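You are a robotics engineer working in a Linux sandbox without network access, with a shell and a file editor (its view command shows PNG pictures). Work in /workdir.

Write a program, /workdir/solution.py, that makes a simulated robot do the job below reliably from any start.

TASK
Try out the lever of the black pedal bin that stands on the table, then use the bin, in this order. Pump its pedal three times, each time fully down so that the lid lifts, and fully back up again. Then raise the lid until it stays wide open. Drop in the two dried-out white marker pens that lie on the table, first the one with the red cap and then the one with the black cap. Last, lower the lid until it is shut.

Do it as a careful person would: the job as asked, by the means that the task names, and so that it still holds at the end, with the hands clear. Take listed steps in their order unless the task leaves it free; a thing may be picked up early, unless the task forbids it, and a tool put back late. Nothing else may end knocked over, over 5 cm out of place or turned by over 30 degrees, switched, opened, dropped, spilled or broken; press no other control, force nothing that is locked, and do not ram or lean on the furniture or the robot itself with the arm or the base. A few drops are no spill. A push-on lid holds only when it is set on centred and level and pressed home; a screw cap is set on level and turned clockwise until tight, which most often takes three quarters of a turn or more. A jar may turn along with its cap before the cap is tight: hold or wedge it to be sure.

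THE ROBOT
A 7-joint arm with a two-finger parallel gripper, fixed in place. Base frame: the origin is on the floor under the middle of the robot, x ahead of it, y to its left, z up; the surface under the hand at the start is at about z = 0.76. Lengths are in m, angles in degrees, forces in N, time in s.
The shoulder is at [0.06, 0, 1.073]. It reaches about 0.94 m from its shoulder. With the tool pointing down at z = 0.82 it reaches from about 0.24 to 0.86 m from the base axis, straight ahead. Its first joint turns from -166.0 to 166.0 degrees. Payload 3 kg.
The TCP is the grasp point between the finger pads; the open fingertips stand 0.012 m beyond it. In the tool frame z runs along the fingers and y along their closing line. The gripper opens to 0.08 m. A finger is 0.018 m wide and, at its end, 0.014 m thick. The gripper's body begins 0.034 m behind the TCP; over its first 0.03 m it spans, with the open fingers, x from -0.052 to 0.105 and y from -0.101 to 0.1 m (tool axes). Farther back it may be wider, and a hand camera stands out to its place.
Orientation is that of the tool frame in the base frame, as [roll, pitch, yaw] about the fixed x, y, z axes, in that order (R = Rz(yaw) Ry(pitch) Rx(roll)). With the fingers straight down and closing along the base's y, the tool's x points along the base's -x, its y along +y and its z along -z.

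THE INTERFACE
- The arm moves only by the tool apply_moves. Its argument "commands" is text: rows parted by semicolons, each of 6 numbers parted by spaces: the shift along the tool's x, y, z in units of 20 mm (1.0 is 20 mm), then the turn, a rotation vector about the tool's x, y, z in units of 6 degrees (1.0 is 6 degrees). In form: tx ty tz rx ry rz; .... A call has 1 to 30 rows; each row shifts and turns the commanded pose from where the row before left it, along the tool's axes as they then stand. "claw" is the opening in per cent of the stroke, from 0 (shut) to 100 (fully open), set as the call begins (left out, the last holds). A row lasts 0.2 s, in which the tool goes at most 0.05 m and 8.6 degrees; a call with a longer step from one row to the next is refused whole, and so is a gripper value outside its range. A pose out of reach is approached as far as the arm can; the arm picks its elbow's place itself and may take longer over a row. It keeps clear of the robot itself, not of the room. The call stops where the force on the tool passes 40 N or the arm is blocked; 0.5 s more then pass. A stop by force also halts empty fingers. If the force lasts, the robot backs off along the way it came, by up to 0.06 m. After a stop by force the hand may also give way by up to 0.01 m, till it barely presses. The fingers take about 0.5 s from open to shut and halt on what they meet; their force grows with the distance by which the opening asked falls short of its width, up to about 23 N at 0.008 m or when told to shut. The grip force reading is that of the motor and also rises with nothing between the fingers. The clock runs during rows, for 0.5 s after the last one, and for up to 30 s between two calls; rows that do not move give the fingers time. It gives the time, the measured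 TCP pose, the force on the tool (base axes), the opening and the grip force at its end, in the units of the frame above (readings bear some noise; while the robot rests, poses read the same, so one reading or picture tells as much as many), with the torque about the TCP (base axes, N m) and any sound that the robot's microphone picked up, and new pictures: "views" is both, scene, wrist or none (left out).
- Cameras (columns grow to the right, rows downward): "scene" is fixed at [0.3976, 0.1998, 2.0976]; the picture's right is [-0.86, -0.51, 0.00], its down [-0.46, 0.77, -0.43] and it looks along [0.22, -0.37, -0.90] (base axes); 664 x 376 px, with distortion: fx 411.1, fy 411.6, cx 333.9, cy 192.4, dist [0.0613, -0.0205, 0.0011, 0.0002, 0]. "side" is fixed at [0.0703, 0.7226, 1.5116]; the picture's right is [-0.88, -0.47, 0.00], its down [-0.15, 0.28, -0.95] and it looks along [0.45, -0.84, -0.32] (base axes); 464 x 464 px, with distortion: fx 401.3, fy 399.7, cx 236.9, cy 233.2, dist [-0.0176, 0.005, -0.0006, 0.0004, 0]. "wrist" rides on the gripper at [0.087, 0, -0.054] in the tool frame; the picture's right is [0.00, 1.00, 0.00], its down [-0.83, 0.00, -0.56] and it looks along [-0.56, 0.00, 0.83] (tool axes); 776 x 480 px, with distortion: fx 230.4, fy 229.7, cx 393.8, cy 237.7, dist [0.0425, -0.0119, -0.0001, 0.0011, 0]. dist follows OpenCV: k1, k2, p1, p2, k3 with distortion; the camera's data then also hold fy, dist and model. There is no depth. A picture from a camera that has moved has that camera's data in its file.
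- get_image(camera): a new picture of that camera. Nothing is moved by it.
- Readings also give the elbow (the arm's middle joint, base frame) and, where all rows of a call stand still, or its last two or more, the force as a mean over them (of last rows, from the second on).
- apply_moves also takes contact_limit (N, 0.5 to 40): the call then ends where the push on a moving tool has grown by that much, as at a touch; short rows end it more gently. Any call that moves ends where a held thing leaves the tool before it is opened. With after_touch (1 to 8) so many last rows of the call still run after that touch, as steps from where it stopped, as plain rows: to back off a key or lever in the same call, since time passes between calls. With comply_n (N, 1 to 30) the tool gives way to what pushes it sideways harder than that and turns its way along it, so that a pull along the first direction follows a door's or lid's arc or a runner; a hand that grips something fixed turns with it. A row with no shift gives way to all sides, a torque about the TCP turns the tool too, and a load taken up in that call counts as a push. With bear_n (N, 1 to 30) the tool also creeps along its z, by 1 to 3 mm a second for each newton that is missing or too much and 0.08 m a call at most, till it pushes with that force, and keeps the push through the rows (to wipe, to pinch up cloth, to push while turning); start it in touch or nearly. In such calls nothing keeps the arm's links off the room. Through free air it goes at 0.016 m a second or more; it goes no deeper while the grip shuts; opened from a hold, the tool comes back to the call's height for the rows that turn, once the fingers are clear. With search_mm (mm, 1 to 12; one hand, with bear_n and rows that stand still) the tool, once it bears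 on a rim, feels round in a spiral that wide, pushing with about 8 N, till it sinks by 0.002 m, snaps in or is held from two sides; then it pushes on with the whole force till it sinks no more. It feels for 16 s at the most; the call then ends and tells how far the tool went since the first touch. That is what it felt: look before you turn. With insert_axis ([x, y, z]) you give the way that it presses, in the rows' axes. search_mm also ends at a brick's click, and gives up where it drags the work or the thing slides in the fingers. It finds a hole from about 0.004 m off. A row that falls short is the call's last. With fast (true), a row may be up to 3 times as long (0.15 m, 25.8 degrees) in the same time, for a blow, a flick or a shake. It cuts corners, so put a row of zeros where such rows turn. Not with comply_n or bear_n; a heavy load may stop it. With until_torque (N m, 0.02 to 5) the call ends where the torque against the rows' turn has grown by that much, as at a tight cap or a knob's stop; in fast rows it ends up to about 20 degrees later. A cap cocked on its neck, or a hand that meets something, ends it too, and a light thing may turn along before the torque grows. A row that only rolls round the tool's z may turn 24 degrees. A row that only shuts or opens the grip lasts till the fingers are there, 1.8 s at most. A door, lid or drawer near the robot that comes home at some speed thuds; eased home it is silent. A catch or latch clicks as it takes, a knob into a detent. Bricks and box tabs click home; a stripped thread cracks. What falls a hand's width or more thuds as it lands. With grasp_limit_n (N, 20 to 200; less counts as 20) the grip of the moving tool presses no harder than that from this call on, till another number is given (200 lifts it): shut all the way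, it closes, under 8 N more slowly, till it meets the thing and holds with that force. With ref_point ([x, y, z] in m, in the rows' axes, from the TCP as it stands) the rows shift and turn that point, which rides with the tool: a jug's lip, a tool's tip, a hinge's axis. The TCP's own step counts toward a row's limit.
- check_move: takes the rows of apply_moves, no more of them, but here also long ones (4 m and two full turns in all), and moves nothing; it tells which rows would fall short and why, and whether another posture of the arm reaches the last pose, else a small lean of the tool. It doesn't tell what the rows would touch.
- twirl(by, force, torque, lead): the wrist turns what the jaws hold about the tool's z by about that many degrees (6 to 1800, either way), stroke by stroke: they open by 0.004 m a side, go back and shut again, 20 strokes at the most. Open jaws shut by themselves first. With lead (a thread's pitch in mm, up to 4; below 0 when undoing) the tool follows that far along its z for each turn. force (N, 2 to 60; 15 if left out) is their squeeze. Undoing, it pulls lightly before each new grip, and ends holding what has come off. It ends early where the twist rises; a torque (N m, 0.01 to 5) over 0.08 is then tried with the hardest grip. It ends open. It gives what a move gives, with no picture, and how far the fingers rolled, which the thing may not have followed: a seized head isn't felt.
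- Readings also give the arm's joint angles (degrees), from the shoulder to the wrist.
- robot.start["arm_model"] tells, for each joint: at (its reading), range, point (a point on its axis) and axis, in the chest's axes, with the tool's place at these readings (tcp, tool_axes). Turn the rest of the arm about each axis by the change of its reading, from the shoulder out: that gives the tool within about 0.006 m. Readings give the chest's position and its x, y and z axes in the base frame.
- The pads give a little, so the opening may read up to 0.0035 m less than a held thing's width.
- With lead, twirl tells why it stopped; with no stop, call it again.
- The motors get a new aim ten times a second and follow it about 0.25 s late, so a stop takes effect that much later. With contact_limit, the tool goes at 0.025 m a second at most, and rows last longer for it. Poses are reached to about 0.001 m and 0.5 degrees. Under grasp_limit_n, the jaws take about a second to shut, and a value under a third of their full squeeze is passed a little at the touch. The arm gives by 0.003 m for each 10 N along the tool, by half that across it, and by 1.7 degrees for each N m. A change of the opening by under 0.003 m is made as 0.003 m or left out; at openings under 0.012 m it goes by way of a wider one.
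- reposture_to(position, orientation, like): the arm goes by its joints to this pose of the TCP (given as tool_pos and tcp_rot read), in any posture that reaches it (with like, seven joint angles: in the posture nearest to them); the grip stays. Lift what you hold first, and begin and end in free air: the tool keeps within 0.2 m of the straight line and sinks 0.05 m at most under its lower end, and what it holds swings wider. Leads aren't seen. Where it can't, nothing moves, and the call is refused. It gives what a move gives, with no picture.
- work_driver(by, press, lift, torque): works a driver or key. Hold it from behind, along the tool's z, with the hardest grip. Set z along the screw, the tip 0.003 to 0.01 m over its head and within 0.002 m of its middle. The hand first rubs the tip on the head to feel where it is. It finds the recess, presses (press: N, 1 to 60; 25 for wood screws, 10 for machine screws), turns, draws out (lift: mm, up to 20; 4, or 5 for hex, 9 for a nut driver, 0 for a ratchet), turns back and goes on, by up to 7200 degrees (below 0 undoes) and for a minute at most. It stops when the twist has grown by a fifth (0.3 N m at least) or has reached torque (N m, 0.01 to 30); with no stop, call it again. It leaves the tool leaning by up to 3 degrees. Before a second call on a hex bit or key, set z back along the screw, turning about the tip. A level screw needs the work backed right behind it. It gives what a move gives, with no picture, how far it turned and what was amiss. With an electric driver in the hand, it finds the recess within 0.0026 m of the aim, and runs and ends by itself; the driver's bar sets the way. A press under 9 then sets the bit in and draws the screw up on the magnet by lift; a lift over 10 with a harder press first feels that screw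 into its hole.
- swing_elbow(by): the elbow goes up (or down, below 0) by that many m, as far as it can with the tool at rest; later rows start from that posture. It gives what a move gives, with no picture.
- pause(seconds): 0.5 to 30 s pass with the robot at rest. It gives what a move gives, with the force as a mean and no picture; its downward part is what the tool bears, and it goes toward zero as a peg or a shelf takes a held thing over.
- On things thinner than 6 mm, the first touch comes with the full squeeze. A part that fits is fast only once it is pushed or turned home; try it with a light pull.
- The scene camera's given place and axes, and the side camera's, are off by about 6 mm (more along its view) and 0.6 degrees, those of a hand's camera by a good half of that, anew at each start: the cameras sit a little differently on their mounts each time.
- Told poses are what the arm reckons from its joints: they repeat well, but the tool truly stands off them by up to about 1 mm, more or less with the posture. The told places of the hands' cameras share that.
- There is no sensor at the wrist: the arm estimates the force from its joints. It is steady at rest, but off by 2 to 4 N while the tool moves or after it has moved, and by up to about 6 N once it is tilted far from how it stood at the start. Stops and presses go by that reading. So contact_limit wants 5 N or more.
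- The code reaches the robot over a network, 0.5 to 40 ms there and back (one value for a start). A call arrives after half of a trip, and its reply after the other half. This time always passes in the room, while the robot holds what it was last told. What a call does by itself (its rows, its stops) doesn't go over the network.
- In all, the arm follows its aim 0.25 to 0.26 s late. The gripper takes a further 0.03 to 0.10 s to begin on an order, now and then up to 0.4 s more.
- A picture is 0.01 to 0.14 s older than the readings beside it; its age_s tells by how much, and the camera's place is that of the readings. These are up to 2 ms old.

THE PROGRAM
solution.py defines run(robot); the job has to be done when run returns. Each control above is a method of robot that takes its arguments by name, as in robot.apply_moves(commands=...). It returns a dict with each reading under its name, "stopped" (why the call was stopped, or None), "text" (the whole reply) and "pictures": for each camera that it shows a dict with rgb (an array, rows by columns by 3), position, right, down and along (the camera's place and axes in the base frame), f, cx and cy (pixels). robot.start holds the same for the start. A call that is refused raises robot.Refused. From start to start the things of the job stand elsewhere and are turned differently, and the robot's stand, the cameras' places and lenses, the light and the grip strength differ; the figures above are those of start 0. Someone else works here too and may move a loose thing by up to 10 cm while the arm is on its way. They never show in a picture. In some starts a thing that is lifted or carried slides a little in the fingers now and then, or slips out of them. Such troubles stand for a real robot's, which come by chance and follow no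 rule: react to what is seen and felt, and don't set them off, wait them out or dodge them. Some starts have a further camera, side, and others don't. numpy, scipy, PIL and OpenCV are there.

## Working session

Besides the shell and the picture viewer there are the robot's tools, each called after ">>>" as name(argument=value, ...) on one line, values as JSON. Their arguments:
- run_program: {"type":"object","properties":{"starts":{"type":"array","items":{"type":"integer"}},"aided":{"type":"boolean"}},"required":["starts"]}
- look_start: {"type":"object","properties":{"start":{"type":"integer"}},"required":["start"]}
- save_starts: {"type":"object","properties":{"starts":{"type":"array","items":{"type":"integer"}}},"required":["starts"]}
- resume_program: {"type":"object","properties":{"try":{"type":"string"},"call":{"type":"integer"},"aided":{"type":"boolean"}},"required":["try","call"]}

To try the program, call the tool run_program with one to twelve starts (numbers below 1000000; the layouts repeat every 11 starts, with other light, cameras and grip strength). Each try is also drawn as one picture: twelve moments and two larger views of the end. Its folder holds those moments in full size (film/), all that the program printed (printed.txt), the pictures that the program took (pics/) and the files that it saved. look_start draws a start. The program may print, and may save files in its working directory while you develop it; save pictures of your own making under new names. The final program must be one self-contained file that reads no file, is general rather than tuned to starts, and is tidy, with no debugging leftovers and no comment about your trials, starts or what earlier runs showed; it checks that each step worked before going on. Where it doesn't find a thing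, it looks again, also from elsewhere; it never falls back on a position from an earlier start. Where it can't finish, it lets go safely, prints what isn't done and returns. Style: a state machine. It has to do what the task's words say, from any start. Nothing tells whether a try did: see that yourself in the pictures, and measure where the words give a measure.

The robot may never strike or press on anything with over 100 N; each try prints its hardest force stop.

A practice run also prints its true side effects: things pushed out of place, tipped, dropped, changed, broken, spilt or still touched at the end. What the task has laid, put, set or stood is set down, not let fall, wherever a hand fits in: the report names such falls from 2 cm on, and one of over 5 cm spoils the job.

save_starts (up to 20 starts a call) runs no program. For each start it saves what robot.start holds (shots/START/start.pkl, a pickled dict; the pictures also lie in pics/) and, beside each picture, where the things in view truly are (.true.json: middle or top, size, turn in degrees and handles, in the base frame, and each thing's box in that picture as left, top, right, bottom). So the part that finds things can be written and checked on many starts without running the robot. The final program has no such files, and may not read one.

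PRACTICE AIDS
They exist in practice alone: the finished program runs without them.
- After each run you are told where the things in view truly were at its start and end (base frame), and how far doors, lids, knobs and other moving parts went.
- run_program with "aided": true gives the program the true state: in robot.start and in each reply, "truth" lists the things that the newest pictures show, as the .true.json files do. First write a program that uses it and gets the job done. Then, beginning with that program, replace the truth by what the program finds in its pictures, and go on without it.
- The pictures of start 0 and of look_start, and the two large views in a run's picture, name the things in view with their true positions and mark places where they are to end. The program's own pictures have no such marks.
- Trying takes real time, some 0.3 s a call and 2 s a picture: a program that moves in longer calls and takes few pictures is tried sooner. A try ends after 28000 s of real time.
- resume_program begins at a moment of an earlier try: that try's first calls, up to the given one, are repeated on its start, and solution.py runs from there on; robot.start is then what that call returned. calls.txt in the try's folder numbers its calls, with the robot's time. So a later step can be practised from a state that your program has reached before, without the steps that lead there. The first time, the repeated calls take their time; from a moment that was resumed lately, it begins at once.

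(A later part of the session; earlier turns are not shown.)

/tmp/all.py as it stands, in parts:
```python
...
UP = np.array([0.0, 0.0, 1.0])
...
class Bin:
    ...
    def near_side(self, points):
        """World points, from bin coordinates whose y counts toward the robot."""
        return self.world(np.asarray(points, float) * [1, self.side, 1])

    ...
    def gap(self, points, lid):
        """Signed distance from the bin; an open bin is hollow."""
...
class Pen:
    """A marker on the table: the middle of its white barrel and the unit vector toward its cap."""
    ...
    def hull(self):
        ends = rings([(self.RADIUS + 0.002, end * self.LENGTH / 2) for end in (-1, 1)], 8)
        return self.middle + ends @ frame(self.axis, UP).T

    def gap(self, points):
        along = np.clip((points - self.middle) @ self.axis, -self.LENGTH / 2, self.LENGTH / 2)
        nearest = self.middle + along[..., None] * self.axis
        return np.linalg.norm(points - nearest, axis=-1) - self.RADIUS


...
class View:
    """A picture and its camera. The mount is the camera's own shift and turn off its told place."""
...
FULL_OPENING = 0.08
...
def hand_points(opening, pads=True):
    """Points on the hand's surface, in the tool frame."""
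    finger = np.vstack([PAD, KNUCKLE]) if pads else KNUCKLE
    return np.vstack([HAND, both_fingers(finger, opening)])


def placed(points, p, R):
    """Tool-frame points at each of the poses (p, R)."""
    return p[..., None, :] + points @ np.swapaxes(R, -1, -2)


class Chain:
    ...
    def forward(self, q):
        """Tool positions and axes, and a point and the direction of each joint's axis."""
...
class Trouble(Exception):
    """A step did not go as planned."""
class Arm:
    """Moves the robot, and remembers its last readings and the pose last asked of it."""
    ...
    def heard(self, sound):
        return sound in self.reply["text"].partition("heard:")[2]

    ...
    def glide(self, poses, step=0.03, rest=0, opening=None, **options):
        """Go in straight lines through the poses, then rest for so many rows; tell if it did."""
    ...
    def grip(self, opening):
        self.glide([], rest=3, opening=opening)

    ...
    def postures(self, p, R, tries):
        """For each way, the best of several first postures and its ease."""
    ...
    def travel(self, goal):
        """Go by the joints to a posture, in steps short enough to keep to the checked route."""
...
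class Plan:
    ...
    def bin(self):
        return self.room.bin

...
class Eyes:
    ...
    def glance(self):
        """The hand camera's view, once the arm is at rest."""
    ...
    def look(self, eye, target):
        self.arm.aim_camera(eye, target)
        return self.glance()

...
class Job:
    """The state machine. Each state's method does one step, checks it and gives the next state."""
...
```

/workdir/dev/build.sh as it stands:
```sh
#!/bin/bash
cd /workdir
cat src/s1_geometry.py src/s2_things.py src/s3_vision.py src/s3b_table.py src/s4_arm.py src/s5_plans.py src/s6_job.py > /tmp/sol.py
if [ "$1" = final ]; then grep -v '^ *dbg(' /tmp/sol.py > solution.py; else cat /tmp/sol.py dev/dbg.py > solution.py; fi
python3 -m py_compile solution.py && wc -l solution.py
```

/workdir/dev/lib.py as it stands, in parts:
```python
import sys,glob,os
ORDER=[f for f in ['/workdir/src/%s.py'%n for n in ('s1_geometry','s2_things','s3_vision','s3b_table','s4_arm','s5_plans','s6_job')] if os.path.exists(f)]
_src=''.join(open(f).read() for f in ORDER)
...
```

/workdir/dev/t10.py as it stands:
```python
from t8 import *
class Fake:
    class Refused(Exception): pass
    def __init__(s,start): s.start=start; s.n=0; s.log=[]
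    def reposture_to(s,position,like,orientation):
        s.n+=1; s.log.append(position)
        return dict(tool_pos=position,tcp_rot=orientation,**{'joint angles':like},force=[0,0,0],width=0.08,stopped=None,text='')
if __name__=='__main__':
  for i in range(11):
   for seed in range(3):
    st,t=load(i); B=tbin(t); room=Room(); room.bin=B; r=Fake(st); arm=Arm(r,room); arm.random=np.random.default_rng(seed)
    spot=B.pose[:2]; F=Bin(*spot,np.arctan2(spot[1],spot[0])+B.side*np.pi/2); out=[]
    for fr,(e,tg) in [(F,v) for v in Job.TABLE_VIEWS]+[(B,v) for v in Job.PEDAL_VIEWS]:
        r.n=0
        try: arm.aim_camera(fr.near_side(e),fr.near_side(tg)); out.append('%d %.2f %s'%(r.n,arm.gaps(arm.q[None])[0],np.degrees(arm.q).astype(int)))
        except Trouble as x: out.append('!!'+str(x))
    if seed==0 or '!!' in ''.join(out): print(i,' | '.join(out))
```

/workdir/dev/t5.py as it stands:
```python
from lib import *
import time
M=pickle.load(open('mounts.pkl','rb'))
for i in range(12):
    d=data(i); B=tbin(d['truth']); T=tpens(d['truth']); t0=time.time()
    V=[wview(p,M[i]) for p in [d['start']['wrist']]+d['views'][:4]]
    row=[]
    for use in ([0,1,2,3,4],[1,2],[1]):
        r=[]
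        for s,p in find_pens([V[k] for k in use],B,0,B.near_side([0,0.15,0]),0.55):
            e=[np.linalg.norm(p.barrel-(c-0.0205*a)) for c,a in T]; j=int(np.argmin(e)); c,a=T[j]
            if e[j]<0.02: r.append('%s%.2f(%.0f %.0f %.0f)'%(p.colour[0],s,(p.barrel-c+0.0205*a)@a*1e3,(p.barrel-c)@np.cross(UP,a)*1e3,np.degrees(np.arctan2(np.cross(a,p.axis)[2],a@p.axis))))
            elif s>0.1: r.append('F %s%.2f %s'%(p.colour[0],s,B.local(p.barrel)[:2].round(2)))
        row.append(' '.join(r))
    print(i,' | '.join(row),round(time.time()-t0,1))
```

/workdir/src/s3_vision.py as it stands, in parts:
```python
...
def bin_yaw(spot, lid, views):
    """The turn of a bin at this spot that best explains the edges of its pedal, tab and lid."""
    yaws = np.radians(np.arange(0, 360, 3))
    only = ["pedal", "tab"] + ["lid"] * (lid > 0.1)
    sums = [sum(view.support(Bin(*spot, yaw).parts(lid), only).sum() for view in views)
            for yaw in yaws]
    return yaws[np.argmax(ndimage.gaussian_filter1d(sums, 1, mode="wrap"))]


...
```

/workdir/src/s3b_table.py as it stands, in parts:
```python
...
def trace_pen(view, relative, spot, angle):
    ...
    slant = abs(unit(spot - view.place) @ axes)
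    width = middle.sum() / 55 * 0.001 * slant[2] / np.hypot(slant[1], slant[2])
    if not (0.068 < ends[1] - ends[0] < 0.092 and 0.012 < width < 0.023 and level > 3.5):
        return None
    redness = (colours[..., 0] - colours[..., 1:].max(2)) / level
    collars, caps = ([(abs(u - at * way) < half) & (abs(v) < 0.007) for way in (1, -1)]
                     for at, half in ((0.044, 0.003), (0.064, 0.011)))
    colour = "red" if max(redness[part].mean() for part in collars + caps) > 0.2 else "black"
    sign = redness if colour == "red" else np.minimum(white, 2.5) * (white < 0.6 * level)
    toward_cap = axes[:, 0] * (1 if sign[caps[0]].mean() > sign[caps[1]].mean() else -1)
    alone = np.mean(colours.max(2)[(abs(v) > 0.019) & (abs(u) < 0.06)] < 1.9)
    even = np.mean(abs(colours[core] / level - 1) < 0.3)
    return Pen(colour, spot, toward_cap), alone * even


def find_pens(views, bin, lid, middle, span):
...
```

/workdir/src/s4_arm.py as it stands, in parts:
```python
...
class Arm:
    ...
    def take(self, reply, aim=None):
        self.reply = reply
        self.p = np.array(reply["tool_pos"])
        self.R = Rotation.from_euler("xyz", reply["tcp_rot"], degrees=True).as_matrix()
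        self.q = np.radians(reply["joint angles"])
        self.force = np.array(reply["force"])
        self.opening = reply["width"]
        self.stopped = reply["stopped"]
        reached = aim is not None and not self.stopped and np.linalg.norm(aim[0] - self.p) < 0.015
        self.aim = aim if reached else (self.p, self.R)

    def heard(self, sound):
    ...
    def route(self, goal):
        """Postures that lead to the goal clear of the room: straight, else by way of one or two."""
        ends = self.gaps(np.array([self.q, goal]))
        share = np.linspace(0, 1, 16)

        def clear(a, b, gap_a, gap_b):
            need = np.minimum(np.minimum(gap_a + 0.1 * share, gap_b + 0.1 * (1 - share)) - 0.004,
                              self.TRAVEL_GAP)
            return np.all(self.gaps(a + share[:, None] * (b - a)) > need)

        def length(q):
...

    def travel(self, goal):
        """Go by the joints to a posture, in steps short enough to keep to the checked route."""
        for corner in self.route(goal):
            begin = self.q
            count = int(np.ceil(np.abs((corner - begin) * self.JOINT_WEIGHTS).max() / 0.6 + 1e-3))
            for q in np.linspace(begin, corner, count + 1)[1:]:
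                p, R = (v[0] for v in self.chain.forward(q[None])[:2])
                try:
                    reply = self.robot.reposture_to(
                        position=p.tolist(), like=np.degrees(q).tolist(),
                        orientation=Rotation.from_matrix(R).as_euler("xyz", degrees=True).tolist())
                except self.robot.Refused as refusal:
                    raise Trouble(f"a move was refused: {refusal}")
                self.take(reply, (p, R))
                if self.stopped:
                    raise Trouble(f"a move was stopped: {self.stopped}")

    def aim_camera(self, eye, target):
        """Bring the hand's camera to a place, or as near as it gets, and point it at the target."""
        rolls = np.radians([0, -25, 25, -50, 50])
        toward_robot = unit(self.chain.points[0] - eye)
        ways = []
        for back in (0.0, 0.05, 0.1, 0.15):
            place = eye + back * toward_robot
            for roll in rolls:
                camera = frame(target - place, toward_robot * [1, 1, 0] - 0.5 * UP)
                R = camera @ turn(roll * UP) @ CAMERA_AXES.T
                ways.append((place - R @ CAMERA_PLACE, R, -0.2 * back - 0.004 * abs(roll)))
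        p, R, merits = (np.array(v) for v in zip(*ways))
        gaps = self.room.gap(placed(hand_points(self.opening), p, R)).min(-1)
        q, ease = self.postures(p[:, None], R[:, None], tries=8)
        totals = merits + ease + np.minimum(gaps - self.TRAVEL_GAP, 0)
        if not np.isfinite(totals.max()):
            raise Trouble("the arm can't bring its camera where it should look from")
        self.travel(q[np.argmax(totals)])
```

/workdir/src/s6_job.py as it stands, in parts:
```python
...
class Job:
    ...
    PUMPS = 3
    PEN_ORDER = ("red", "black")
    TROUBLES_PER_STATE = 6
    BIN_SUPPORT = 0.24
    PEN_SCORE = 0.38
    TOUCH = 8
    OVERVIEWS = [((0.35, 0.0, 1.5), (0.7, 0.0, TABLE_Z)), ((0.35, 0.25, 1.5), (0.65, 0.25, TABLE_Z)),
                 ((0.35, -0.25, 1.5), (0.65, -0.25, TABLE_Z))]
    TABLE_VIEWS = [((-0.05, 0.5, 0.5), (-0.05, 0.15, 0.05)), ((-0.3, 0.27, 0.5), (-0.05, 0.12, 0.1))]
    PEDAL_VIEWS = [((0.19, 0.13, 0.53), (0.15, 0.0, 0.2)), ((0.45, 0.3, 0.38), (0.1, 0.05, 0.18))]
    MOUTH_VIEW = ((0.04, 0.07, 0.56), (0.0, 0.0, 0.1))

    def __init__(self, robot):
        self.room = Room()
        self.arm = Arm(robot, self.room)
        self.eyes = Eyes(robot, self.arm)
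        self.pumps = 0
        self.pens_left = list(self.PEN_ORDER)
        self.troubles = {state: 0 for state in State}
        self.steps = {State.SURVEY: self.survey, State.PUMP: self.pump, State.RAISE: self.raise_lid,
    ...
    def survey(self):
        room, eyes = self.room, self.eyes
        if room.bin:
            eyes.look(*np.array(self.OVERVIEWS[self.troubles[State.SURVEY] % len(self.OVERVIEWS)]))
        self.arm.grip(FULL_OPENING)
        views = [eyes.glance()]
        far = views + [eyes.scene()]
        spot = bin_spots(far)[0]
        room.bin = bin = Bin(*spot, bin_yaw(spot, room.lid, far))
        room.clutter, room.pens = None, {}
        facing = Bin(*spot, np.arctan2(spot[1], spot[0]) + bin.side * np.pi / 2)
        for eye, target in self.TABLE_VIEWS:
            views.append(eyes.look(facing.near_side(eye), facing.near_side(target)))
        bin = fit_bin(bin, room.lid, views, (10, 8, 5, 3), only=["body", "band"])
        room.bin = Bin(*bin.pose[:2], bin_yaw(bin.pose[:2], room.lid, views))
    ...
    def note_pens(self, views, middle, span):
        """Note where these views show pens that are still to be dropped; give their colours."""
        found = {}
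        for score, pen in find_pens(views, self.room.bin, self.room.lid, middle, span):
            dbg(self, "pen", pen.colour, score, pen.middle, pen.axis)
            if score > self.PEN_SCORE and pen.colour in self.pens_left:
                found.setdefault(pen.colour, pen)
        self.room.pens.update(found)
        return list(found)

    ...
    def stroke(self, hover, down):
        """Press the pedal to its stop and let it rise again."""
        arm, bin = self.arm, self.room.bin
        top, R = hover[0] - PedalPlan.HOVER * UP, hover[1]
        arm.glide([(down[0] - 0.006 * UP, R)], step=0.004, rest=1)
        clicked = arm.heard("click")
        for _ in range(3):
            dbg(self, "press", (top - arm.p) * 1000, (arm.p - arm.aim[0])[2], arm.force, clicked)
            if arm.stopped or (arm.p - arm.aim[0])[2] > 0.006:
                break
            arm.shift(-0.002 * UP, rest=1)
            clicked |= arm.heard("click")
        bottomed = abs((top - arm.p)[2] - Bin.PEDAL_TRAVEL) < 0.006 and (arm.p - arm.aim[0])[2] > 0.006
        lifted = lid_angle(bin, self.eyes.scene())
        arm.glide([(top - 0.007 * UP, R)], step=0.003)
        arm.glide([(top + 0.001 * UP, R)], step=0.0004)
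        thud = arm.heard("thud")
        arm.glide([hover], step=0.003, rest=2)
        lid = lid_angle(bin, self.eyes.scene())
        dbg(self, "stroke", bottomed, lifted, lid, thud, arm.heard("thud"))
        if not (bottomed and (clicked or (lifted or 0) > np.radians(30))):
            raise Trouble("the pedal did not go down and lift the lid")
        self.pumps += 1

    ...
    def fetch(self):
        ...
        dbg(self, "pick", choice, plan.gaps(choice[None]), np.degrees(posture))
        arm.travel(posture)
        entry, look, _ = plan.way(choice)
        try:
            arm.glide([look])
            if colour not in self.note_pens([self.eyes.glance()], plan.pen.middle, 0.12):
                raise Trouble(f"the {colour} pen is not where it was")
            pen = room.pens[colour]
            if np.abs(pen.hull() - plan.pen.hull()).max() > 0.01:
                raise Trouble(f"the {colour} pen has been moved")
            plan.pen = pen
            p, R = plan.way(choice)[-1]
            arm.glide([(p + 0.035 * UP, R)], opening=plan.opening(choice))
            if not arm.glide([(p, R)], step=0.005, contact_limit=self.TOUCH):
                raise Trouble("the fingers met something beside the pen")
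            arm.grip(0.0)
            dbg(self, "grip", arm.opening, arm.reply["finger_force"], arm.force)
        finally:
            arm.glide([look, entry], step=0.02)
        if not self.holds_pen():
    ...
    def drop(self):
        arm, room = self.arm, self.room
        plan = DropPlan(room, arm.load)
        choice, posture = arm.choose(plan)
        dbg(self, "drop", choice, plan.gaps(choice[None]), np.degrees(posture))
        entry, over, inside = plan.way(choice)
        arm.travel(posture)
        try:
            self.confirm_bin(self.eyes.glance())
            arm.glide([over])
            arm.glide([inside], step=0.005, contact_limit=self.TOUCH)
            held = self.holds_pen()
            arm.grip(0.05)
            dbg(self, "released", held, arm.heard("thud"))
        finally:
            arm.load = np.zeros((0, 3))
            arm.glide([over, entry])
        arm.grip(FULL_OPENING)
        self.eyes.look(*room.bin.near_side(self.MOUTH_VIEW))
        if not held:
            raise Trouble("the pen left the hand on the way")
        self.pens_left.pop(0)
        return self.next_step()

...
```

```bash
cd /workdir; cat > dev/ed.py <<'E'
def sub(f,a,b):
    f='/workdir/src/'+{'1':'s1_geometry','2':'s2_things','3':'s3_vision','3b':'s3b_table','4':'s4_arm','5':'s5_plans','6':'s6_job'}[str(f)]+'.py'
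    s=open(f).read(); assert s.count(a)==1,(f,a,s.count(a)); open(f,'w').write(s.replace(a,b))
def between(f,a,z,b):
    f='/workdir/src/'+{'1':'s1_geometry','2':'s2_things','3':'s3_vision','3b':'s3b_table','4':'s4_arm','5':'s5_plans','6':'s6_job'}[str(f)]+'.py'
    s=open(f).read(); assert s.count(a)==1,(f,a,s.count(a)); i=s.index(a); j=s.index(z,i) if z else len(s); open(f,'w').write(s[:i]+b+s[j:])
E
cd dev; python3 - <<'E'
from ed import *
sub(3,'''["pedal", "tab"] + ["lid"] * (lid > 0.1)''','''["pedal", "tab", "lid"] if lid > 0.1 else ["pedal", "tab"]''')
sub('3b','''    sign = redness if colour == "red" else np.minimum(white, 2.5) * (white < 0.6 * level)
    toward_cap = axes[:, 0] * (1 if sign[caps[0]].mean() > sign[caps[1]].mean() else -1)
''','''    sign = redness if colour == "red" else np.minimum(white, 2.5)
    beside = (abs(v) > 0.012) & (abs(v) < 0.02)
    contrasts = [abs(sign[cap].mean() - sign[beside & cap.any(0)].mean()) for cap in caps]
    toward_cap = axes[:, 0] * (1 if contrasts[0] > contrasts[1] else -1)
    ray = (view.place - spot) @ axes
    spot = spot + axes[:, 0] * 0.8 * Pen.RADIUS * ray[0] / ray[2]
''')
sub(4,'''        reached = aim is not None and not self.stopped and np.linalg.norm(aim[0] - self.p) < 0.015
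        self.aim = aim if reached else (self.p, self.R)
''','''        held_back = aim and not self.stopped and 0.003 < np.linalg.norm(aim[0] - self.p) < 0.015
        self.aim = aim if held_back else (self.p, self.R)
''')
between(4,'''        ends = self.gaps(np.array([self.q, goal]))''','''    def travel(self''','''        ends = np.array([self.q, goal])
        end_gaps, end_places = self.gaps(ends), self.chain.forward(ends)[0]

        def clear(a, b):
            q = np.linspace(a, b, 20)
            from_ends = np.linalg.norm((q[:, None] - ends) * self.JOINT_WEIGHTS, axis=2)
            need = np.minimum((end_gaps - 0.01 + 0.04 * from_ends).min(1), self.TRAVEL_GAP)
            return np.all(self.gaps(q) > need)

        if clear(self.q, goal):
            return [goal]
        shares = self.random.random((800, 1)) + self.random.uniform(-0.5, 0.5, (800, 7))
        vias = self.q + np.clip(shares, 0, 1) * (goal - self.q)
        vias += self.random.normal(0, 1, (800, 7)) * self.random.uniform(0, 0.6, (800, 1))
        vias = np.clip(vias, self.chain.low + 0.1, self.chain.high - 0.1)
        vias = vias[self.gaps(vias) > self.TRAVEL_GAP]
        lengths = (np.linalg.norm((vias[:, None] - ends) * self.JOINT_WEIGHTS, axis=2)
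                   + 3 * np.linalg.norm(self.chain.forward(vias)[0][:, None] - end_places, axis=2))
        outs, ins = [], []
        for via in vias[np.argsort(lengths.sum(1))][:300]:
            out, back = clear(self.q, via), clear(via, goal)
            if out and back:
                return [via, goal]
            outs += [via] * bool(out)
            ins += [via] * bool(back)
        for a in outs[:12]:
            for b in ins[:12]:
                if clear(a, b):
                    return [a, b, goal]
        raise Trouble("found no clear way for the arm")

''')
sub(4,'''        gaps = self.room.gap(placed(hand_points(self.opening), p, R)).min(-1)
        q, ease = self.postures(p[:, None], R[:, None], tries=8)
        totals = merits + ease + np.minimum(gaps - self.TRAVEL_GAP, 0)
''','''        q, ease = self.postures(p[:, None], R[:, None], tries=8)
        gaps = self.gaps(q)
        totals = np.where(gaps > 0.02, merits + ease + np.minimum(gaps - self.TRAVEL_GAP, 0), -np.inf)
''')
sub(6,'((-0.05, 0.5, 0.5), (-0.05, 0.15, 0.05))','((-0.05, 0.46, 0.5), (-0.05, 0.15, 0.05))')
sub(6,'''        arm.glide([(top - 0.007 * UP, R)], step=0.003)
        arm.glide([(top + 0.001 * UP, R)], step=0.0004)
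''','''        arm.glide([(top - 0.01 * UP, R)], step=0.003)
        arm.glide([(top - 0.001 * UP, R)], step=0.00031)
''')
sub(6,'''            if np.abs(pen.hull() - plan.pen.hull()).max() > 0.01:
                raise Trouble(f"the {colour} pen has been moved")
            plan.pen = pen
''','''            dbg(self, "again", (pen.barrel - plan.pen.barrel) * 1000, pen.axis @ plan.pen.axis)
            if np.linalg.norm(pen.barrel - plan.pen.barrel) > 0.01 or abs(pen.axis @ plan.pen.axis) < 0.98:
                raise Trouble(f"the {colour} pen has been moved")
            plan.pen = Pen(colour, pen.barrel, plan.pen.axis)
''')
sub(6,'''            dbg(self, "released", held, arm.heard("thud"))
''','''            dbg(self, "released", held, arm.heard("thud"))
            arm.glide([over], opening=FULL_OPENING)
            self.eyes.glance()
''')
sub(6,'''        arm.grip(FULL_OPENING)
        self.eyes.look(*room.bin.near_side(self.MOUTH_VIEW))
''','')
sub(6,'''    MOUTH_VIEW = ((0.04, 0.07, 0.56), (0.0, 0.0, 0.1))
''','')
sub(6,'''            dbg(self, "pen", pen.colour''','''            dbg(self, "pen" * int(score > 0.2), pen.colour''')
E
cat > dbg.py <<'E'


def dbg(job, *a):
    def f(v):
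        if isinstance(v, (np.ndarray, list, tuple)):
            return "[" + " ".join(f(x) for x in v) + "]"
        if isinstance(v, (float, np.floating)):
            return "%.3g" % v if abs(v) >= 1 else "%.4f" % v
        return str(v)
    if a[0]:
        with open("dbg.txt", "a") as out:
            out.write("%.0f " % job.arm.reply["time"] + " ".join(f(v) for v in a) + "\n")


_take, _init, _view, _pics = Arm.take, Job.__init__, View.__init__, []


def take(self, reply, aim=None):
    _take(self, reply, aim)
    with open("moves.txt", "a") as out:
        out.write("%.1f p %s miss %s f %s tq %s w %.4f q %s %s %s\n" % (
            reply["time"], self.p.round(4), None if aim is None else ((self.p - aim[0]) * 1000).round(1),
            self.force, reply["wrist_torque"], self.opening, np.degrees(self.q).round().astype(int), self.stopped or "",
            reply.get("text", "").partition("heard")[2][:60].replace("\n", " ")))
    if self.stopped:
        with open("dbg.txt", "a") as out:
            out.write("%.0f STOP %s p %s f %s\n" % (reply["time"], self.stopped, self.p, self.force))


Arm.take = take
E
./build.sh; python3 t10.py | cut -c1-150; python3 t5.py
```

```text
1404 solution.py
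0 2 0.05 [ 15 -45 -15 137 -18  86  -2] | 3 0.16 [-35  28  -9  62  25 126 -26] | 2 0.06 [ 12  30  -4  51   6 108  24] | 2 0.12 [ 49  37   0  64 -38 122
1 3 0.05 [  6 -35 -13 131  -2  82   3] | 3 0.16 [-32  39  -6  42  28 131 -21] | 2 0.06 [  8  35   0  45  14 103  45] | 2 0.15 [ 47  42   0  49 -33 117
2 2 0.06 [-69 -28   3 127  10  82  -9] | 2 0.16 [-70  22  -5  65   7 105 -66] | 2 0.06 [-40  38  -1  41  16 104  44] | 2 0.13 [  2  54  -2  36 -42 128
3 2 0.04 [-58 -29  -4 128   6  82  -5] | 2 0.16 [-78  21   6  67   3 105 -64] | 2 0.06 [-46  35  10  45   9 101  46] | 2 0.13 [  6  55 -10  35 -37 127
4 2 0.05 [-58 -28  -4 127   6  82  -5] | 2 0.16 [-77  22   6  66   3 105 -64] | 2 0.06 [-44  40  10  38   9 105  47] | 2 0.16 [ -3  37   4  58 -36 113
5 2 0.04 [ 15 -47 -14 138 -18  87  -1] | 3 0.16 [-35  26  -9  65  25 125 -26] | 2 0.07 [ 11  34   7  44 -13 115   7] | 2 0.12 [ 50  35   0  67 -37 122
6 2 0.05 [-75 -28  -1 129  21  83   2] | 2 0.16 [-82  22   6  66   3 105 -64] | 2 0.06 [-51  30  10  54  11  97  44] | 2 0.13 [ -1  37   0  63 -41 118
7 2 0.07 [-62 -25  -3 124   6  81  -6] | 2 0.15 [-81  27   7  57   2 107 -63] | 2 0.06 [-50  45  14  30   6 107  48] | 2 0.13 [ -2  43   0  54 -42 120
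8 2 0.07 [-93 -42  12 135  18  90 -19] | 3 0.15 [-87  33  -5  53  24 130 -24] | 3 0.07 [-32  26  -2  57  -6 109   4] | 1 0.13 [  0  26   3  81 -38 117
9 2 0.06 [ 19 -48 -14 143 -21  79   0] | 4 0.16 [-32  40  -6  42  28 131 -21] | 2 0.06 [  7  34   0  46  14 102  45] | 2 0.15 [ 47  41   0  52 -32 116
10 2 0.09 [-95 -43  24 134  13  83 -35] | 3 0.15 [-83  30   0  54  12 122 -45] | 2 0.06 [-45  32   9  48   0 109  26] | 2 0.13 [  0  31   2  74 -39 11
0 r0.64(-1 -0 0) b0.63(-1 -0 1) F b0.21 [ 0.31 -0.32] F b0.17 [0.38 0.32] | r0.65(-1 -0 0) b0.63(-1 -0 1) F b0.30 [0.38 0.32] F b0.12 [0.31 0.32] F b0.11 [0.32 0.07] | b0.64(-1 -0 1) r0.63(-1 0 -0) F b0.30 [0.38 0.32] 4.5
1 b0.67(-1 1 -0) r0.61(1 2 0) F b0.33 [0.22 0.67] | b0.64(-1 1 -0) r0.63(1 2 0) F b0.11 [0.33 0.35] | b0.65(-1 1 -0) r0.64(1 1 -0) 5.1
2 r0.64(-1 1 -0) b0.62(-2 1 -1) | b0.65(-2 1 -1) r0.65(-1 1 -0) F b0.20 [0.26 0.1 ] F b0.11 [0.27 0.11] F b0.11 [0.33 0.35] | b0.66(-2 1 -1) r0.65(-2 3 0) F b0.21 [0.26 0.1 ] 4.4
3 r0.64(0 2 0) b0.51(-0 0 -0) F b0.18 [0.38 0.31] F b0.10 [-0.42  0.39] | r0.63(-0 2 0) b0.61(-0 0 -0) F b0.30 [0.38 0.31] F b0.22 [0.31 0.06] F b0.21 [0.3  0.04] F b0.13 [0.3  0.31] F b0.11 [-0.42  0.39] | r0.62(0 2 0) b0.61(-0 0 -0) F b0.29 [0.38 0.31] F b0.22 [0.31 0.06] F b0.11 [-0.42  0.39] 5.0
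4 r0.67(-1 4 1) b0.42(-1 2 -0) F b0.16 [-0.48  0.43] | r0.65(-1 4 1) r0.58(-1 3 -2) b0.52(-1 2 -0) F b0.16 [-0.48  0.43] F b0.11 [0.32 0.36] | r0.73(-0 4 0) b0.53(-1 2 -0) F b0.23 [0.25 0.11] F b0.16 [-0.48  0.43] 4.8
5 b0.67(-1 0 -0) r0.64(-0 1 -1) F b0.12 [0.38 0.31] | r0.66(-0 1 -1) b0.65(-1 1 -2) F b0.21 [0.31 0.06] F b0.12 [0.32 0.06] F b0.12 [0.3 0.3] F b0.12 [0.37 0.3 ] | r0.69(1 2 -0) b0.67(-0 1 0) F b0.30 [0.38 0.31] F b0.21 [0.32 0.06] F b0.11 [-0.42  0.39] 4.5
6 r0.66(-4 2 -0) b0.51(2 2 -0) F b0.18 [0.38 0.3 ] | r0.66(-4 2 -0) b0.65(2 2 -0) F b0.31 [0.38 0.3 ] F b0.21 [0.31 0.05] F b0.13 [0.31 0.3 ] F b0.10 [-0.42  0.39] | r0.65(-1 2 -1) b0.64(2 2 -0) F b0.31 [0.38 0.3 ] F b0.22 [0.31 0.05] F b0.10 [-0.42  0.39] 4.8
7 r0.64(1 1 -1) b0.63(-1 1 -1) | b0.63(-1 -0 -1) r0.63(1 1 -1) F b0.25 [0.38 0.28] F b0.19 [0.3  0.01] F b0.12 [0.06 0.51] F b0.10 [0.32 0.03] | r0.62(-0 1 0) b0.61(-0 2 -0) F b0.19 [0.3  0.01] F b0.19 [0.31 0.03] 4.4
8 b0.61(-0 1 -0) r0.60(-1 2 -1) | r0.62(-1 2 -1) b0.61(-0 1 -0) F b0.29 [0.38 0.28] F b0.13 [0.31 0.28] | b0.64(-1 1 -0) r0.64(-0 2 -1) F b0.29 [0.38 0.28] 4.4
9 r0.67(2 2 -0) b0.52(-0 2 1) | r0.68(1 2 -0) b0.53(0 2 1) | r0.64(1 1 -0) b0.60(-0 2 1) F b0.14 [-0.46  0.44] F b0.11 [0.13 0.55] 4.7
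10 r0.65(-2 0 0) b0.64(0 2 -0) | r0.66(-2 0 0) b0.66(0 2 -0) F b0.18 [0.3  0.05] F b0.11 [0.38 0.31] F b0.11 [0.31 0.31] | b0.68(0 2 -0) r0.66(0 1 0) F b0.20 [0.31 0.06] 4.2
11 r0.66(0 1 0) b0.64(0 2 -1) F b0.18 [0.38 0.31] | r0.68(1 1 -0) b0.63(0 2 -1) F b0.12 [0.37 0.31] | r0.65(1 2 -0) b0.65(0 2 -1) F b0.20 [0.3  0.05] 3.9
```

>>> run_program(starts=[0,4,1,2])

```text
start 0: the program ran to its end; ended at 504 s after 282 calls; force stops 0; side effects: marker was dropped, not set down; marker was dropped, not set down; picture: runs/009_start0/film.png
truly, at the start (base frame, m): pedal middle [0.754, 0.1, 0.799], turned to -0.0 degrees (shut 0.0, open 6.0); pedal bin lid middle [0.754, -0.049, 1.123], turned to -0.0 degrees (shut 0.0, open 94.0); marker pen middle [0.588, -0.134, 0.769], turned -104.0 degrees; pedal bin middle [0.754, -0.05, 0.932], turned 180.0 degrees; marker pen middle [0.411, -0.084, 0.769], turned -136.0 degrees
truly, at the end (base frame, m): pedal middle [0.754, 0.1, 0.799], turned to -0.0 degrees (shut 0.0, open 6.0); pedal bin lid middle [0.754, -0.049, 1.123], turned to -0.0 degrees (shut 0.0, open 94.0); marker pen middle [0.777, -0.007, 0.792], turned 89.0 degrees; pedal bin middle [0.754, -0.05, 0.932], turned 180.0 degrees; marker pen middle [0.686, -0.083, 0.792], turned 121.0 degrees
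truly, parts that move: pedal turns from 0 (shut) to 6 (open) degrees: -0 at the start, -0 to 6.5 on the way, -0 at the end; pedal bin lid turns from 0 (shut) to 94 (open) degrees: -0 at the start, -0 to 94 on the way, -0 at the end; iron heat dial turns from 0 (shut) to 270 (open) degrees: 0 at the start, 0 to 0 on the way, 0 at the end
Trying to pick up a pen: found no clear way for the arm.
Trying to drop the pen into the bin: found no clear way for the arm.
Trying to drop the pen into the bin: a move was stopped: the held thing left the tool; the commanded pose is now the measured one.
Trying to pick up a pen: the black pen is not in the hand.
Trying to drop the pen into the bin: the bin is not where it was.
The job is done.

start 4: the program ran to its end; ended at 216 s after 115 calls; force stops 0; side effects: none; picture: runs/009_start4/film.png
truly, at the start (base frame, m): pedal middle [0.677, -0.454, 0.799], turned to -0.0 degrees (shut 0.0, open 6.0); pedal bin lid middle [0.572, -0.559, 1.123], turned to -0.0 degrees (shut 0.0, open 94.0); marker pen middle [0.17, -0.557, 0.769], turned -11.0 degrees; pedal bin middle [0.571, -0.56, 0.932], turned 135.0 degrees; marker pen middle [0.187, -0.344, 0.769], turned -100.0 degrees
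truly, at the end (base frame, m): pedal middle [0.678, -0.454, 0.799], turned to -0.0 degrees (shut 0.0, open 6.0); pedal bin lid middle [0.572, -0.559, 1.123], turned to -0.0 degrees (shut 0.0, open 94.0); marker pen middle [0.592, -0.577, 0.793], turned -134.0 degrees; pedal bin middle [0.572, -0.56, 0.932], turned 135.0 degrees; marker pen middle [0.519, -0.524, 0.792], turned 51.0 degrees
truly, parts that move: pedal turns from 0 (shut) to 6 (open) degrees: -0 at the start, -0 to 6.5 on the way, -0 at the end; pedal bin lid turns from 0 (shut) to 94 (open) degrees: -0 at the start, -0 to 94 on the way, -0 at the end; kitchen scale tare button slides from 0 (shut) to 2 (open) mm: -0 at the start, -0 to -0 on the way, -0 at the end
The job is done.

start 1: the program ran to its end; ended at 280 s after 152 calls; force stops 0; side effects: none; picture: runs/009_start1/film.png
truly, at the start (base frame, m): pedal middle [0.8, 0.148, 0.799], turned to -0.0 degrees (shut 0.0, open 6.0); pedal bin lid middle [0.8, -0.001, 1.123], turned to -0.0 degrees (shut 0.0, open 94.0); marker pen middle [0.634, -0.277, 0.769], turned 110.0 degrees; pedal bin middle [0.8, -0.002, 0.932], turned -180.0 degrees; marker pen middle [0.399, -0.074, 0.769], turned -145.0 degrees
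truly, at the end (base frame, m): pedal middle [0.8, 0.148, 0.799], turned to -0.0 degrees (shut 0.0, open 6.0); pedal bin lid middle [0.8, -0.001, 1.123], turned to -0.0 degrees (shut 0.0, open 94.0); marker pen middle [0.798, -0.017, 0.793], turned 110.0 degrees; pedal bin middle [0.8, -0.002, 0.932], turned 180.0 degrees; marker pen middle [0.85, -0.019, 0.792], turned 80.0 degrees
truly, parts that move: pedal turns from 0 (shut) to 6 (open) degrees: -0 at the start, -0 to 6.5 on the way, -0 at the end; pedal bin lid turns from 0 (shut) to 94 (open) degrees: -0 at the start, -0 to 94 on the way, -0 at the end; iron heat dial turns from 0 (shut) to 270 (open) degrees: 0 at the start, 0 to 0 on the way, 0 at the end; kitchen scale tare button slides from 0 (shut) to 2 (open) mm: -0 at the start, -0 to -0 on the way, -0 at the end; top thread box lid turns from 0 (shut) to 150 (open) degrees: -0 at the start, -0 to -0 on the way, -0 at the end
Trying to drop the pen into the bin: found no clear way for the arm.
The job is done.

start 2: the program ran to its end; ended at 220 s after 116 calls; force stops 0; side effects: none; picture: runs/009_start2/film.png
truly, at the start (base frame, m): pedal middle [0.668, -0.464, 0.799], turned to -0.0 degrees (shut 0.0, open 6.0); pedal bin lid middle [0.562, -0.569, 1.123], turned to -0.0 degrees (shut 0.0, open 94.0); marker pen middle [0.18, -0.532, 0.769], turned 165.0 degrees; pedal bin middle [0.562, -0.57, 0.932], turned 135.0 degrees; marker pen middle [0.269, -0.328, 0.769], turned 90.0 degrees
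truly, at the end (base frame, m): pedal middle [0.667, -0.464, 0.799], turned to -0.0 degrees (shut 0.0, open 6.0); pedal bin lid middle [0.562, -0.569, 1.123], turned to -0.0 degrees (shut 0.0, open 94.0); marker pen middle [0.585, -0.565, 0.793], turned -61.0 degrees; pedal bin middle [0.561, -0.57, 0.932], turned 135.0 degrees; marker pen middle [0.554, -0.579, 0.793], turned 106.0 degrees
truly, parts that move: pedal turns from 0 (shut) to 6 (open) degrees: -0 at the start, -0 to 6.5 on the way, -0 at the end; pedal bin lid turns from 0 (shut) to 94 (open) degrees: -0 at the start, -0 to 94 on the way, -0 at the end; kitchen scale tare button slides from 0 (shut) to 2 (open) mm: -0 at the start, -0 to -0 on the way, -0 at the end; top thread box lid turns from 0 (shut) to 150 (open) degrees: -0 at the start, -0 to -0 on the way, -0 at the end
The job is done.
```

```bash
cd /workdir/runs; grep -v -e ' pen ' -e press 009_start0/dbg.txt | cut -c1-170; for i in 1 2 4; do echo; grep -v -e ' pen ' -e press -e '^[0-9]* [A-Z]*$' 009_start$i/dbg.txt | cut -c1-150; done
```

```text
0 SURVEY
22 bin [0.7556 -0.0503 1.57] [0.5038 0.4452 0.4593 0.6995 0.4470]
22 PUMP
22 pedal [0.4566 0.0785 0.2481 0.1670 0.0301 0.2133] [0.0161] [39.9 14.5 -19.5 109 -23.7 64.3 108]
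36 confirm [0.1697 0.2376 3.81] 0.5080
58 stroke True 1.2 0.0175 True False
72 stroke True 1.2 0.0000 True False
87 stroke True 1.2 0.0000 False False
90 RAISE
90 lid 53 [-46.2 36.4 85.5 130 -128 101 34]
98 confirm [-0.8853 1.76 -6.16] 0.6765
98 lid seen 0.0000
109 swung None [2.4 -0.2000 -1] False
113 lid now 1.64
113 FETCH
114 SURVEY
149 bin [0.7542 -0.0497 1.57] [0.5474 0.4913 0.5057 0.6353 0.5828]
149 FETCH
164 pick [0.0057 -0.1083 0.6407 0.0001 0.3322] [0.0197] [-24.1 8.74 -3.54 129 45.3 57.6 52.3]
170 again [-0.9377 0.6015 0.0000] 0.9991
175 grip 0.0160 23.4 [1.1 -2.7 -0.9000]
177 DROP
177 drop [-0.1762 -0.0651 1.97 0.0349 0.0160 -0.0200] [0.0311] [-4.45 9.92 0.7643 85.6 4.38 74.6 62.6]
177 SURVEY
209 bin [0.7571 -0.0500 1.57] [0.5464 0.5117 0.4833 0.6194 0.5764]
209 FETCH
220 pick [0.0280 -0.6754 0.3811 0.0278 0.5197] [0.0160] [1.81 -9.15 -4.51 147 12.6 61.4 29.2]
226 again [-0.9971 -1.75 0.0000] 0.9999
231 grip 0.0179 21.1 [-2.7 -2.2 -0.8000]
233 DROP
233 drop [-0.0425 -0.0899 -1.58 -0.0049 0.0021 -0.0200] [0.0280] [-3.6 8.76 -0.1523 83.5 5.34 85.7 -93.8]
240 confirm [-2.2 2.04 -0.5413] 0.7485
246 released True True
250 FETCH
256 pick [-0.0059 0.0424 0.2756 -0.0004 -0.1923] [0.0219] [-10.3 -21.6 0.8567 161 -16.5 51.2 -45]
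262 again [-0.3478 2.4 0.0000] 1.0000
266 grip 0.0160 23.4 [1.1 0.8000 0.3000]
269 DROP
269 drop [-0.2760 -0.0353 -0.1378 0.0031 0.0296 -0.0099] [0.0287] [10.2 -0.6253 -12 99.9 2.62 65 -175]
273 STOP the held thing left the tool; the commanded pose is now the measured one p [ 0.4902 -0.0362  1.1175] f [-0.3  2.  -1.3]
273 SURVEY
304 bin [0.7546 -0.0502 1.57] [0.5373 0.4198 0.4828 0.6220 0.5886]
304 FETCH
315 pick [0.0006 0.0139 0.0395 0.0003 -0.1547] [0.0220] [-3.04 -11.6 -0.7414 153 -3.51 37.4 -115]
323 again [0.6650 0.4250 0.0000] 1.0000
328 grip 0.0160 22.9 [2.3 0.6000 0.3000]
330 STOP stopped in row 7: the held thing left the tool; the commanded pose is now the measured one p [ 0.5004 -0.033   0.8866] f [ 2.5  0.8 -2. ]
330 SURVEY
363 bin [0.7602 -0.0494 1.57] [0.5481 0.3917 0.4763 0.6151 0.5923]
363 FETCH
376 pick [-0.0013 0.0046 0.0131 -0.0009 -0.4782] [0.0220] [-2.37 -10.5 -1.4 152 -1.5 38.4 -117]
384 again [-9.15 2.79 0.0000] 0.9999
389 grip 0.0160 23 [1.9 0.8000 -0.1000]
391 DROP
391 drop [-0.0216 0.0586 -1.02 -0.0167 -0.0016 -0.0107] [0.0258] [2.93 7.55 -6.62 85.8 -2.41 85.2 -125]
399 confirm [-0.2487 0.0310 2.38] 0.2349
401 SURVEY
428 bin [0.7584 -0.0502 1.57] [0.5418 0.4008 0.4073 0.5958 0.5679]
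428 FETCH
440 pick [0.0155 0.5670 0.0108 -0.1787 -0.7395] [0.0162] [-3.6 -28.7 1.79 166 11.8 50 -42]
446 again [-0.3023 2.22 0.0000] 1.0000
451 grip 0.0160 22.9 [3.5 -2.7 -0.2000]
454 DROP
454 drop [-0.0432 -0.0213 2.25 0.0189 0.0101 -0.0200] [0.0267] [6.28 12 -10 80.6 3.45 85.2 47.6]
460 confirm [-1.27 -1.8 1.98] 0.7146
466 released True True
470 LOWER
470 lid 53.1 [-72.2 -10.2 43.5 92.4 39.6 51.2 -37.1]
478 confirm [1.5 1.46 8.73] 0.6172
478 lid seen 1.64
492 swung None [2 2 -1.1] False
495 lid now 0.0000
495 CHECK
504 end 0.0175

20 bin [0.8009 -0.0008 1.58] [0.4504 0.4774 0.4764 0.6996 0.4241]
20 pedal [0.3430 0.1842 0.4966 0.1623 0.0376 0.6729] [0.0008] [26.7 18 -5.78 104 -24.4 57.2 95.7]
35 confirm [-1.27 0.3882 0.0525] 0.5629
55 stroke True 1.19 0.0349 False False
70 stroke True 1.19 0.0349 False False
86 stroke True 1.19 0.0349 False False
88 lid 53 [-19.3 26.9 58.9 115 -118 91 36.5]
95 confirm [0.5120 -1.11 2.96] 0.7092
95 lid seen 0.0000
106 swung None [2.9 1.6 -2] False
109 lid now 1.64
117 pick [0.0047 -0.0636 -0.0895 -0.0001 -0.8542] [0.0220] [-32.8 20.5 4.68 111 -7.46 44.8 50]
124 again [0.0909 0.0645 0.0000] 1.0000
128 grip 0.0159 22.9 [1.8 0.7000 -1.6]
131 drop [-0.3420 0.4664 -1.49 0.0400 -0.0042 -0.0141] [0.0257] [-2.88 15.1 10.7 82.9 -34 68.2 -78.6]
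163 bin [0.8007 -0.0008 1.57] [0.5755 0.5270 0.5847 0.7191 0.4786]
177 pick [0.0086 0.0583 0.0783 -0.0012 -1] [0.0162] [1.55 -26.1 -1.33 165 -1.17 45.5 -3.13]
182 again [-1.26 -0.2512 0.0000] 0.9995
188 grip 0.0159 22.6 [3.7 0.0000 1.2]
190 drop [-0.0548 0.1759 1.93 -0.0048 -0.0127 -0.0063] [0.0254] [12.9 17.1 -12.7 73.5 -6.43 86.9 70.1]
197 confirm [-0.4770 0.8872 -3.84] 0.6611
203 released True True
213 pick [-0.0015 -0.0170 0.1643 0.0007 -0.5881] [0.0220] [-12 -26.7 -0.0141 165 -9.04 48.6 -39.4]
218 again [-0.1146 0.3784 0.0000] 1.0000
223 grip 0.0159 23 [1.4 -0.8000 0.9000]
226 drop [-0.1861 0.0668 1.23 0.0283 -0.0119 -0.0061] [0.0334] [2 18.3 -2.47 72.5 -3.04 78.5 110]
236 confirm [0.8093 -0.4656 1.39] 0.6506
243 released True True
246 lid 55 [38.7 -6.94 -50.7 92.6 13.9 39.2 -18.8]
253 confirm [-2.64 -0.5105 1.42] 0.7659
253 lid seen 1.64
267 swung None [3 -0.5000 -1.4] False
270 lid now 0.0000
280 end 0.0000

20 bin [0.5612 -0.5718 0.7858] [0.3551 0.3688 0.4000 0.6844 0.3476]
20 pedal [0.3348 0.1910 0.5325 0.1639 0.0380 0.3573] [0.0001] [-13.4 18.8 -16.7 105 -20.2 53.4 87.1]
35 confirm [-0.3850 0.2699 5.45] 0.5257
54 stroke True 1.19 0.0000 False False
68 stroke True 1.19 0.0000 True False
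82 stroke True 1.19 0.0175 False False
84 lid 52.9 [-55.6 18.7 40.9 116 -115 79.1 40.4]
91 confirm [0.6221 0.6781 -13.9] 0.7077
91 lid seen 0.0000
102 swung None [1 0.2000 0.4000] False
105 lid now 1.64
113 pick [-0.0004 0.0164 0.0601 0.0001 -0.7368] [0.0220] [-82 8.65 1.38 128 -4.74 45.3 -63.1]
120 again [0.1643 0.7618 0.0000] 1.0000
125 grip 0.0157 30.5 [-1.3 -0.3000 1.2]
128 drop [-0.2863 0.3236 -1.05 0.0205 0.0123 -0.0051] [0.0264] [-39.2 7.54 -8.35 92.9 0.7062 54.9 -167]
140 confirm [-2.28 0.5658 14.4] 0.6301
146 released True True
157 pick [-0.0015 0.0132 0.0865 0.0003 -0.4203] [0.0220] [-60.8 -19.7 -0.0073 160 3.38 44.4 26.3]
162 again [0.0756 0.0944 0.0000] 1.0000
167 grip 0.0159 31.5 [0.2000 0.7000 2]
170 drop [-0.0539 0.2557 1.86 -0.0060 -0.0022 -0.0001] [0.0255] [-38.5 14 -10.9 79.2 -4.84 74 25.2]
176 confirm [1.64 -1.58 -4.37] 0.6314
183 released True True
186 lid 52.7 [-23.5 5.51 -45.2 79.8 31.4 50 -30.1]
192 confirm [1.36 -0.7334 -0.4506] 0.7404
192 lid seen 1.64
205 swung None [0.4000 -1.2 1.3] False
209 lid now 0.0000
220 end 0.0000

22 bin [0.5700 -0.5596 0.7903] [0.6013 0.3946 0.4360 0.7366 0.4368]
22 pedal [0.2942 0.1604 0.5099 0.1610 0.0380 0.8891] [-0.0048] [-22.8 18.4 -5.66 104 -20.7 55.6 88.9]
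37 confirm [0.1564 0.3177 1.88] 0.6209
58 stroke True 1.19 0.0698 True False
73 stroke True 1.19 0.0349 True False
88 stroke True 1.19 0.0698 True False
90 lid 53.5 [-54.2 19.1 41 116 -115 79.7 40.1]
97 confirm [0.6872 1.13 -16.4] 0.6631
97 lid seen 0.0000
107 swung None [-1.9 -1.5 -0.7000] False
111 lid now 1.66
116 pick [0.0051 0.0914 0.0588 -0.0003 0.4640] [0.0220] [-81.4 11.7 -0.3141 123 -4.46 45.9 -73.1]
122 again [1.35 0.0575 0.0000] 1.0000
127 grip 0.0157 28.1 [-0.5000 -0.5000 -1.1]
130 drop [-0.1851 0.1945 0.8517 0.0224 -0.0193 -0.0200] [0.0258] [-60 18.4 14.9 76.7 -4.93 70 85.8]
139 confirm [-1.34 -1.46 6.43] 0.7574
145 released True True
154 pick [0.0015 -0.0092 0.0653 -0.0001 0.9125] [0.0220] [-74.9 -23.2 0.0712 163 2.41 43.7 24.2]
160 again [0.5673 0.4834 0.0000] 0.9990
164 grip 0.0157 28.1 [-1 -1.3 -0.8000]
167 drop [-0.0124 0.2504 -1.8 -0.0006 0.0011 0.0060] [0.0321] [-48.3 15.4 3.84 75.4 -10.9 78.7 -120]
175 confirm [0.6112 1.72 8.26] 0.6725
181 released True True
184 lid 53.2 [-19.6 2.69 -46 83 27.9 47.3 -27.9]
192 confirm [-0.0826 -1.66 -4.74] 0.7146
192 lid seen 1.64
205 swung None [-1.7 -3.6 2.1] False
208 lid now 0.0000
216 end 0.0349
```

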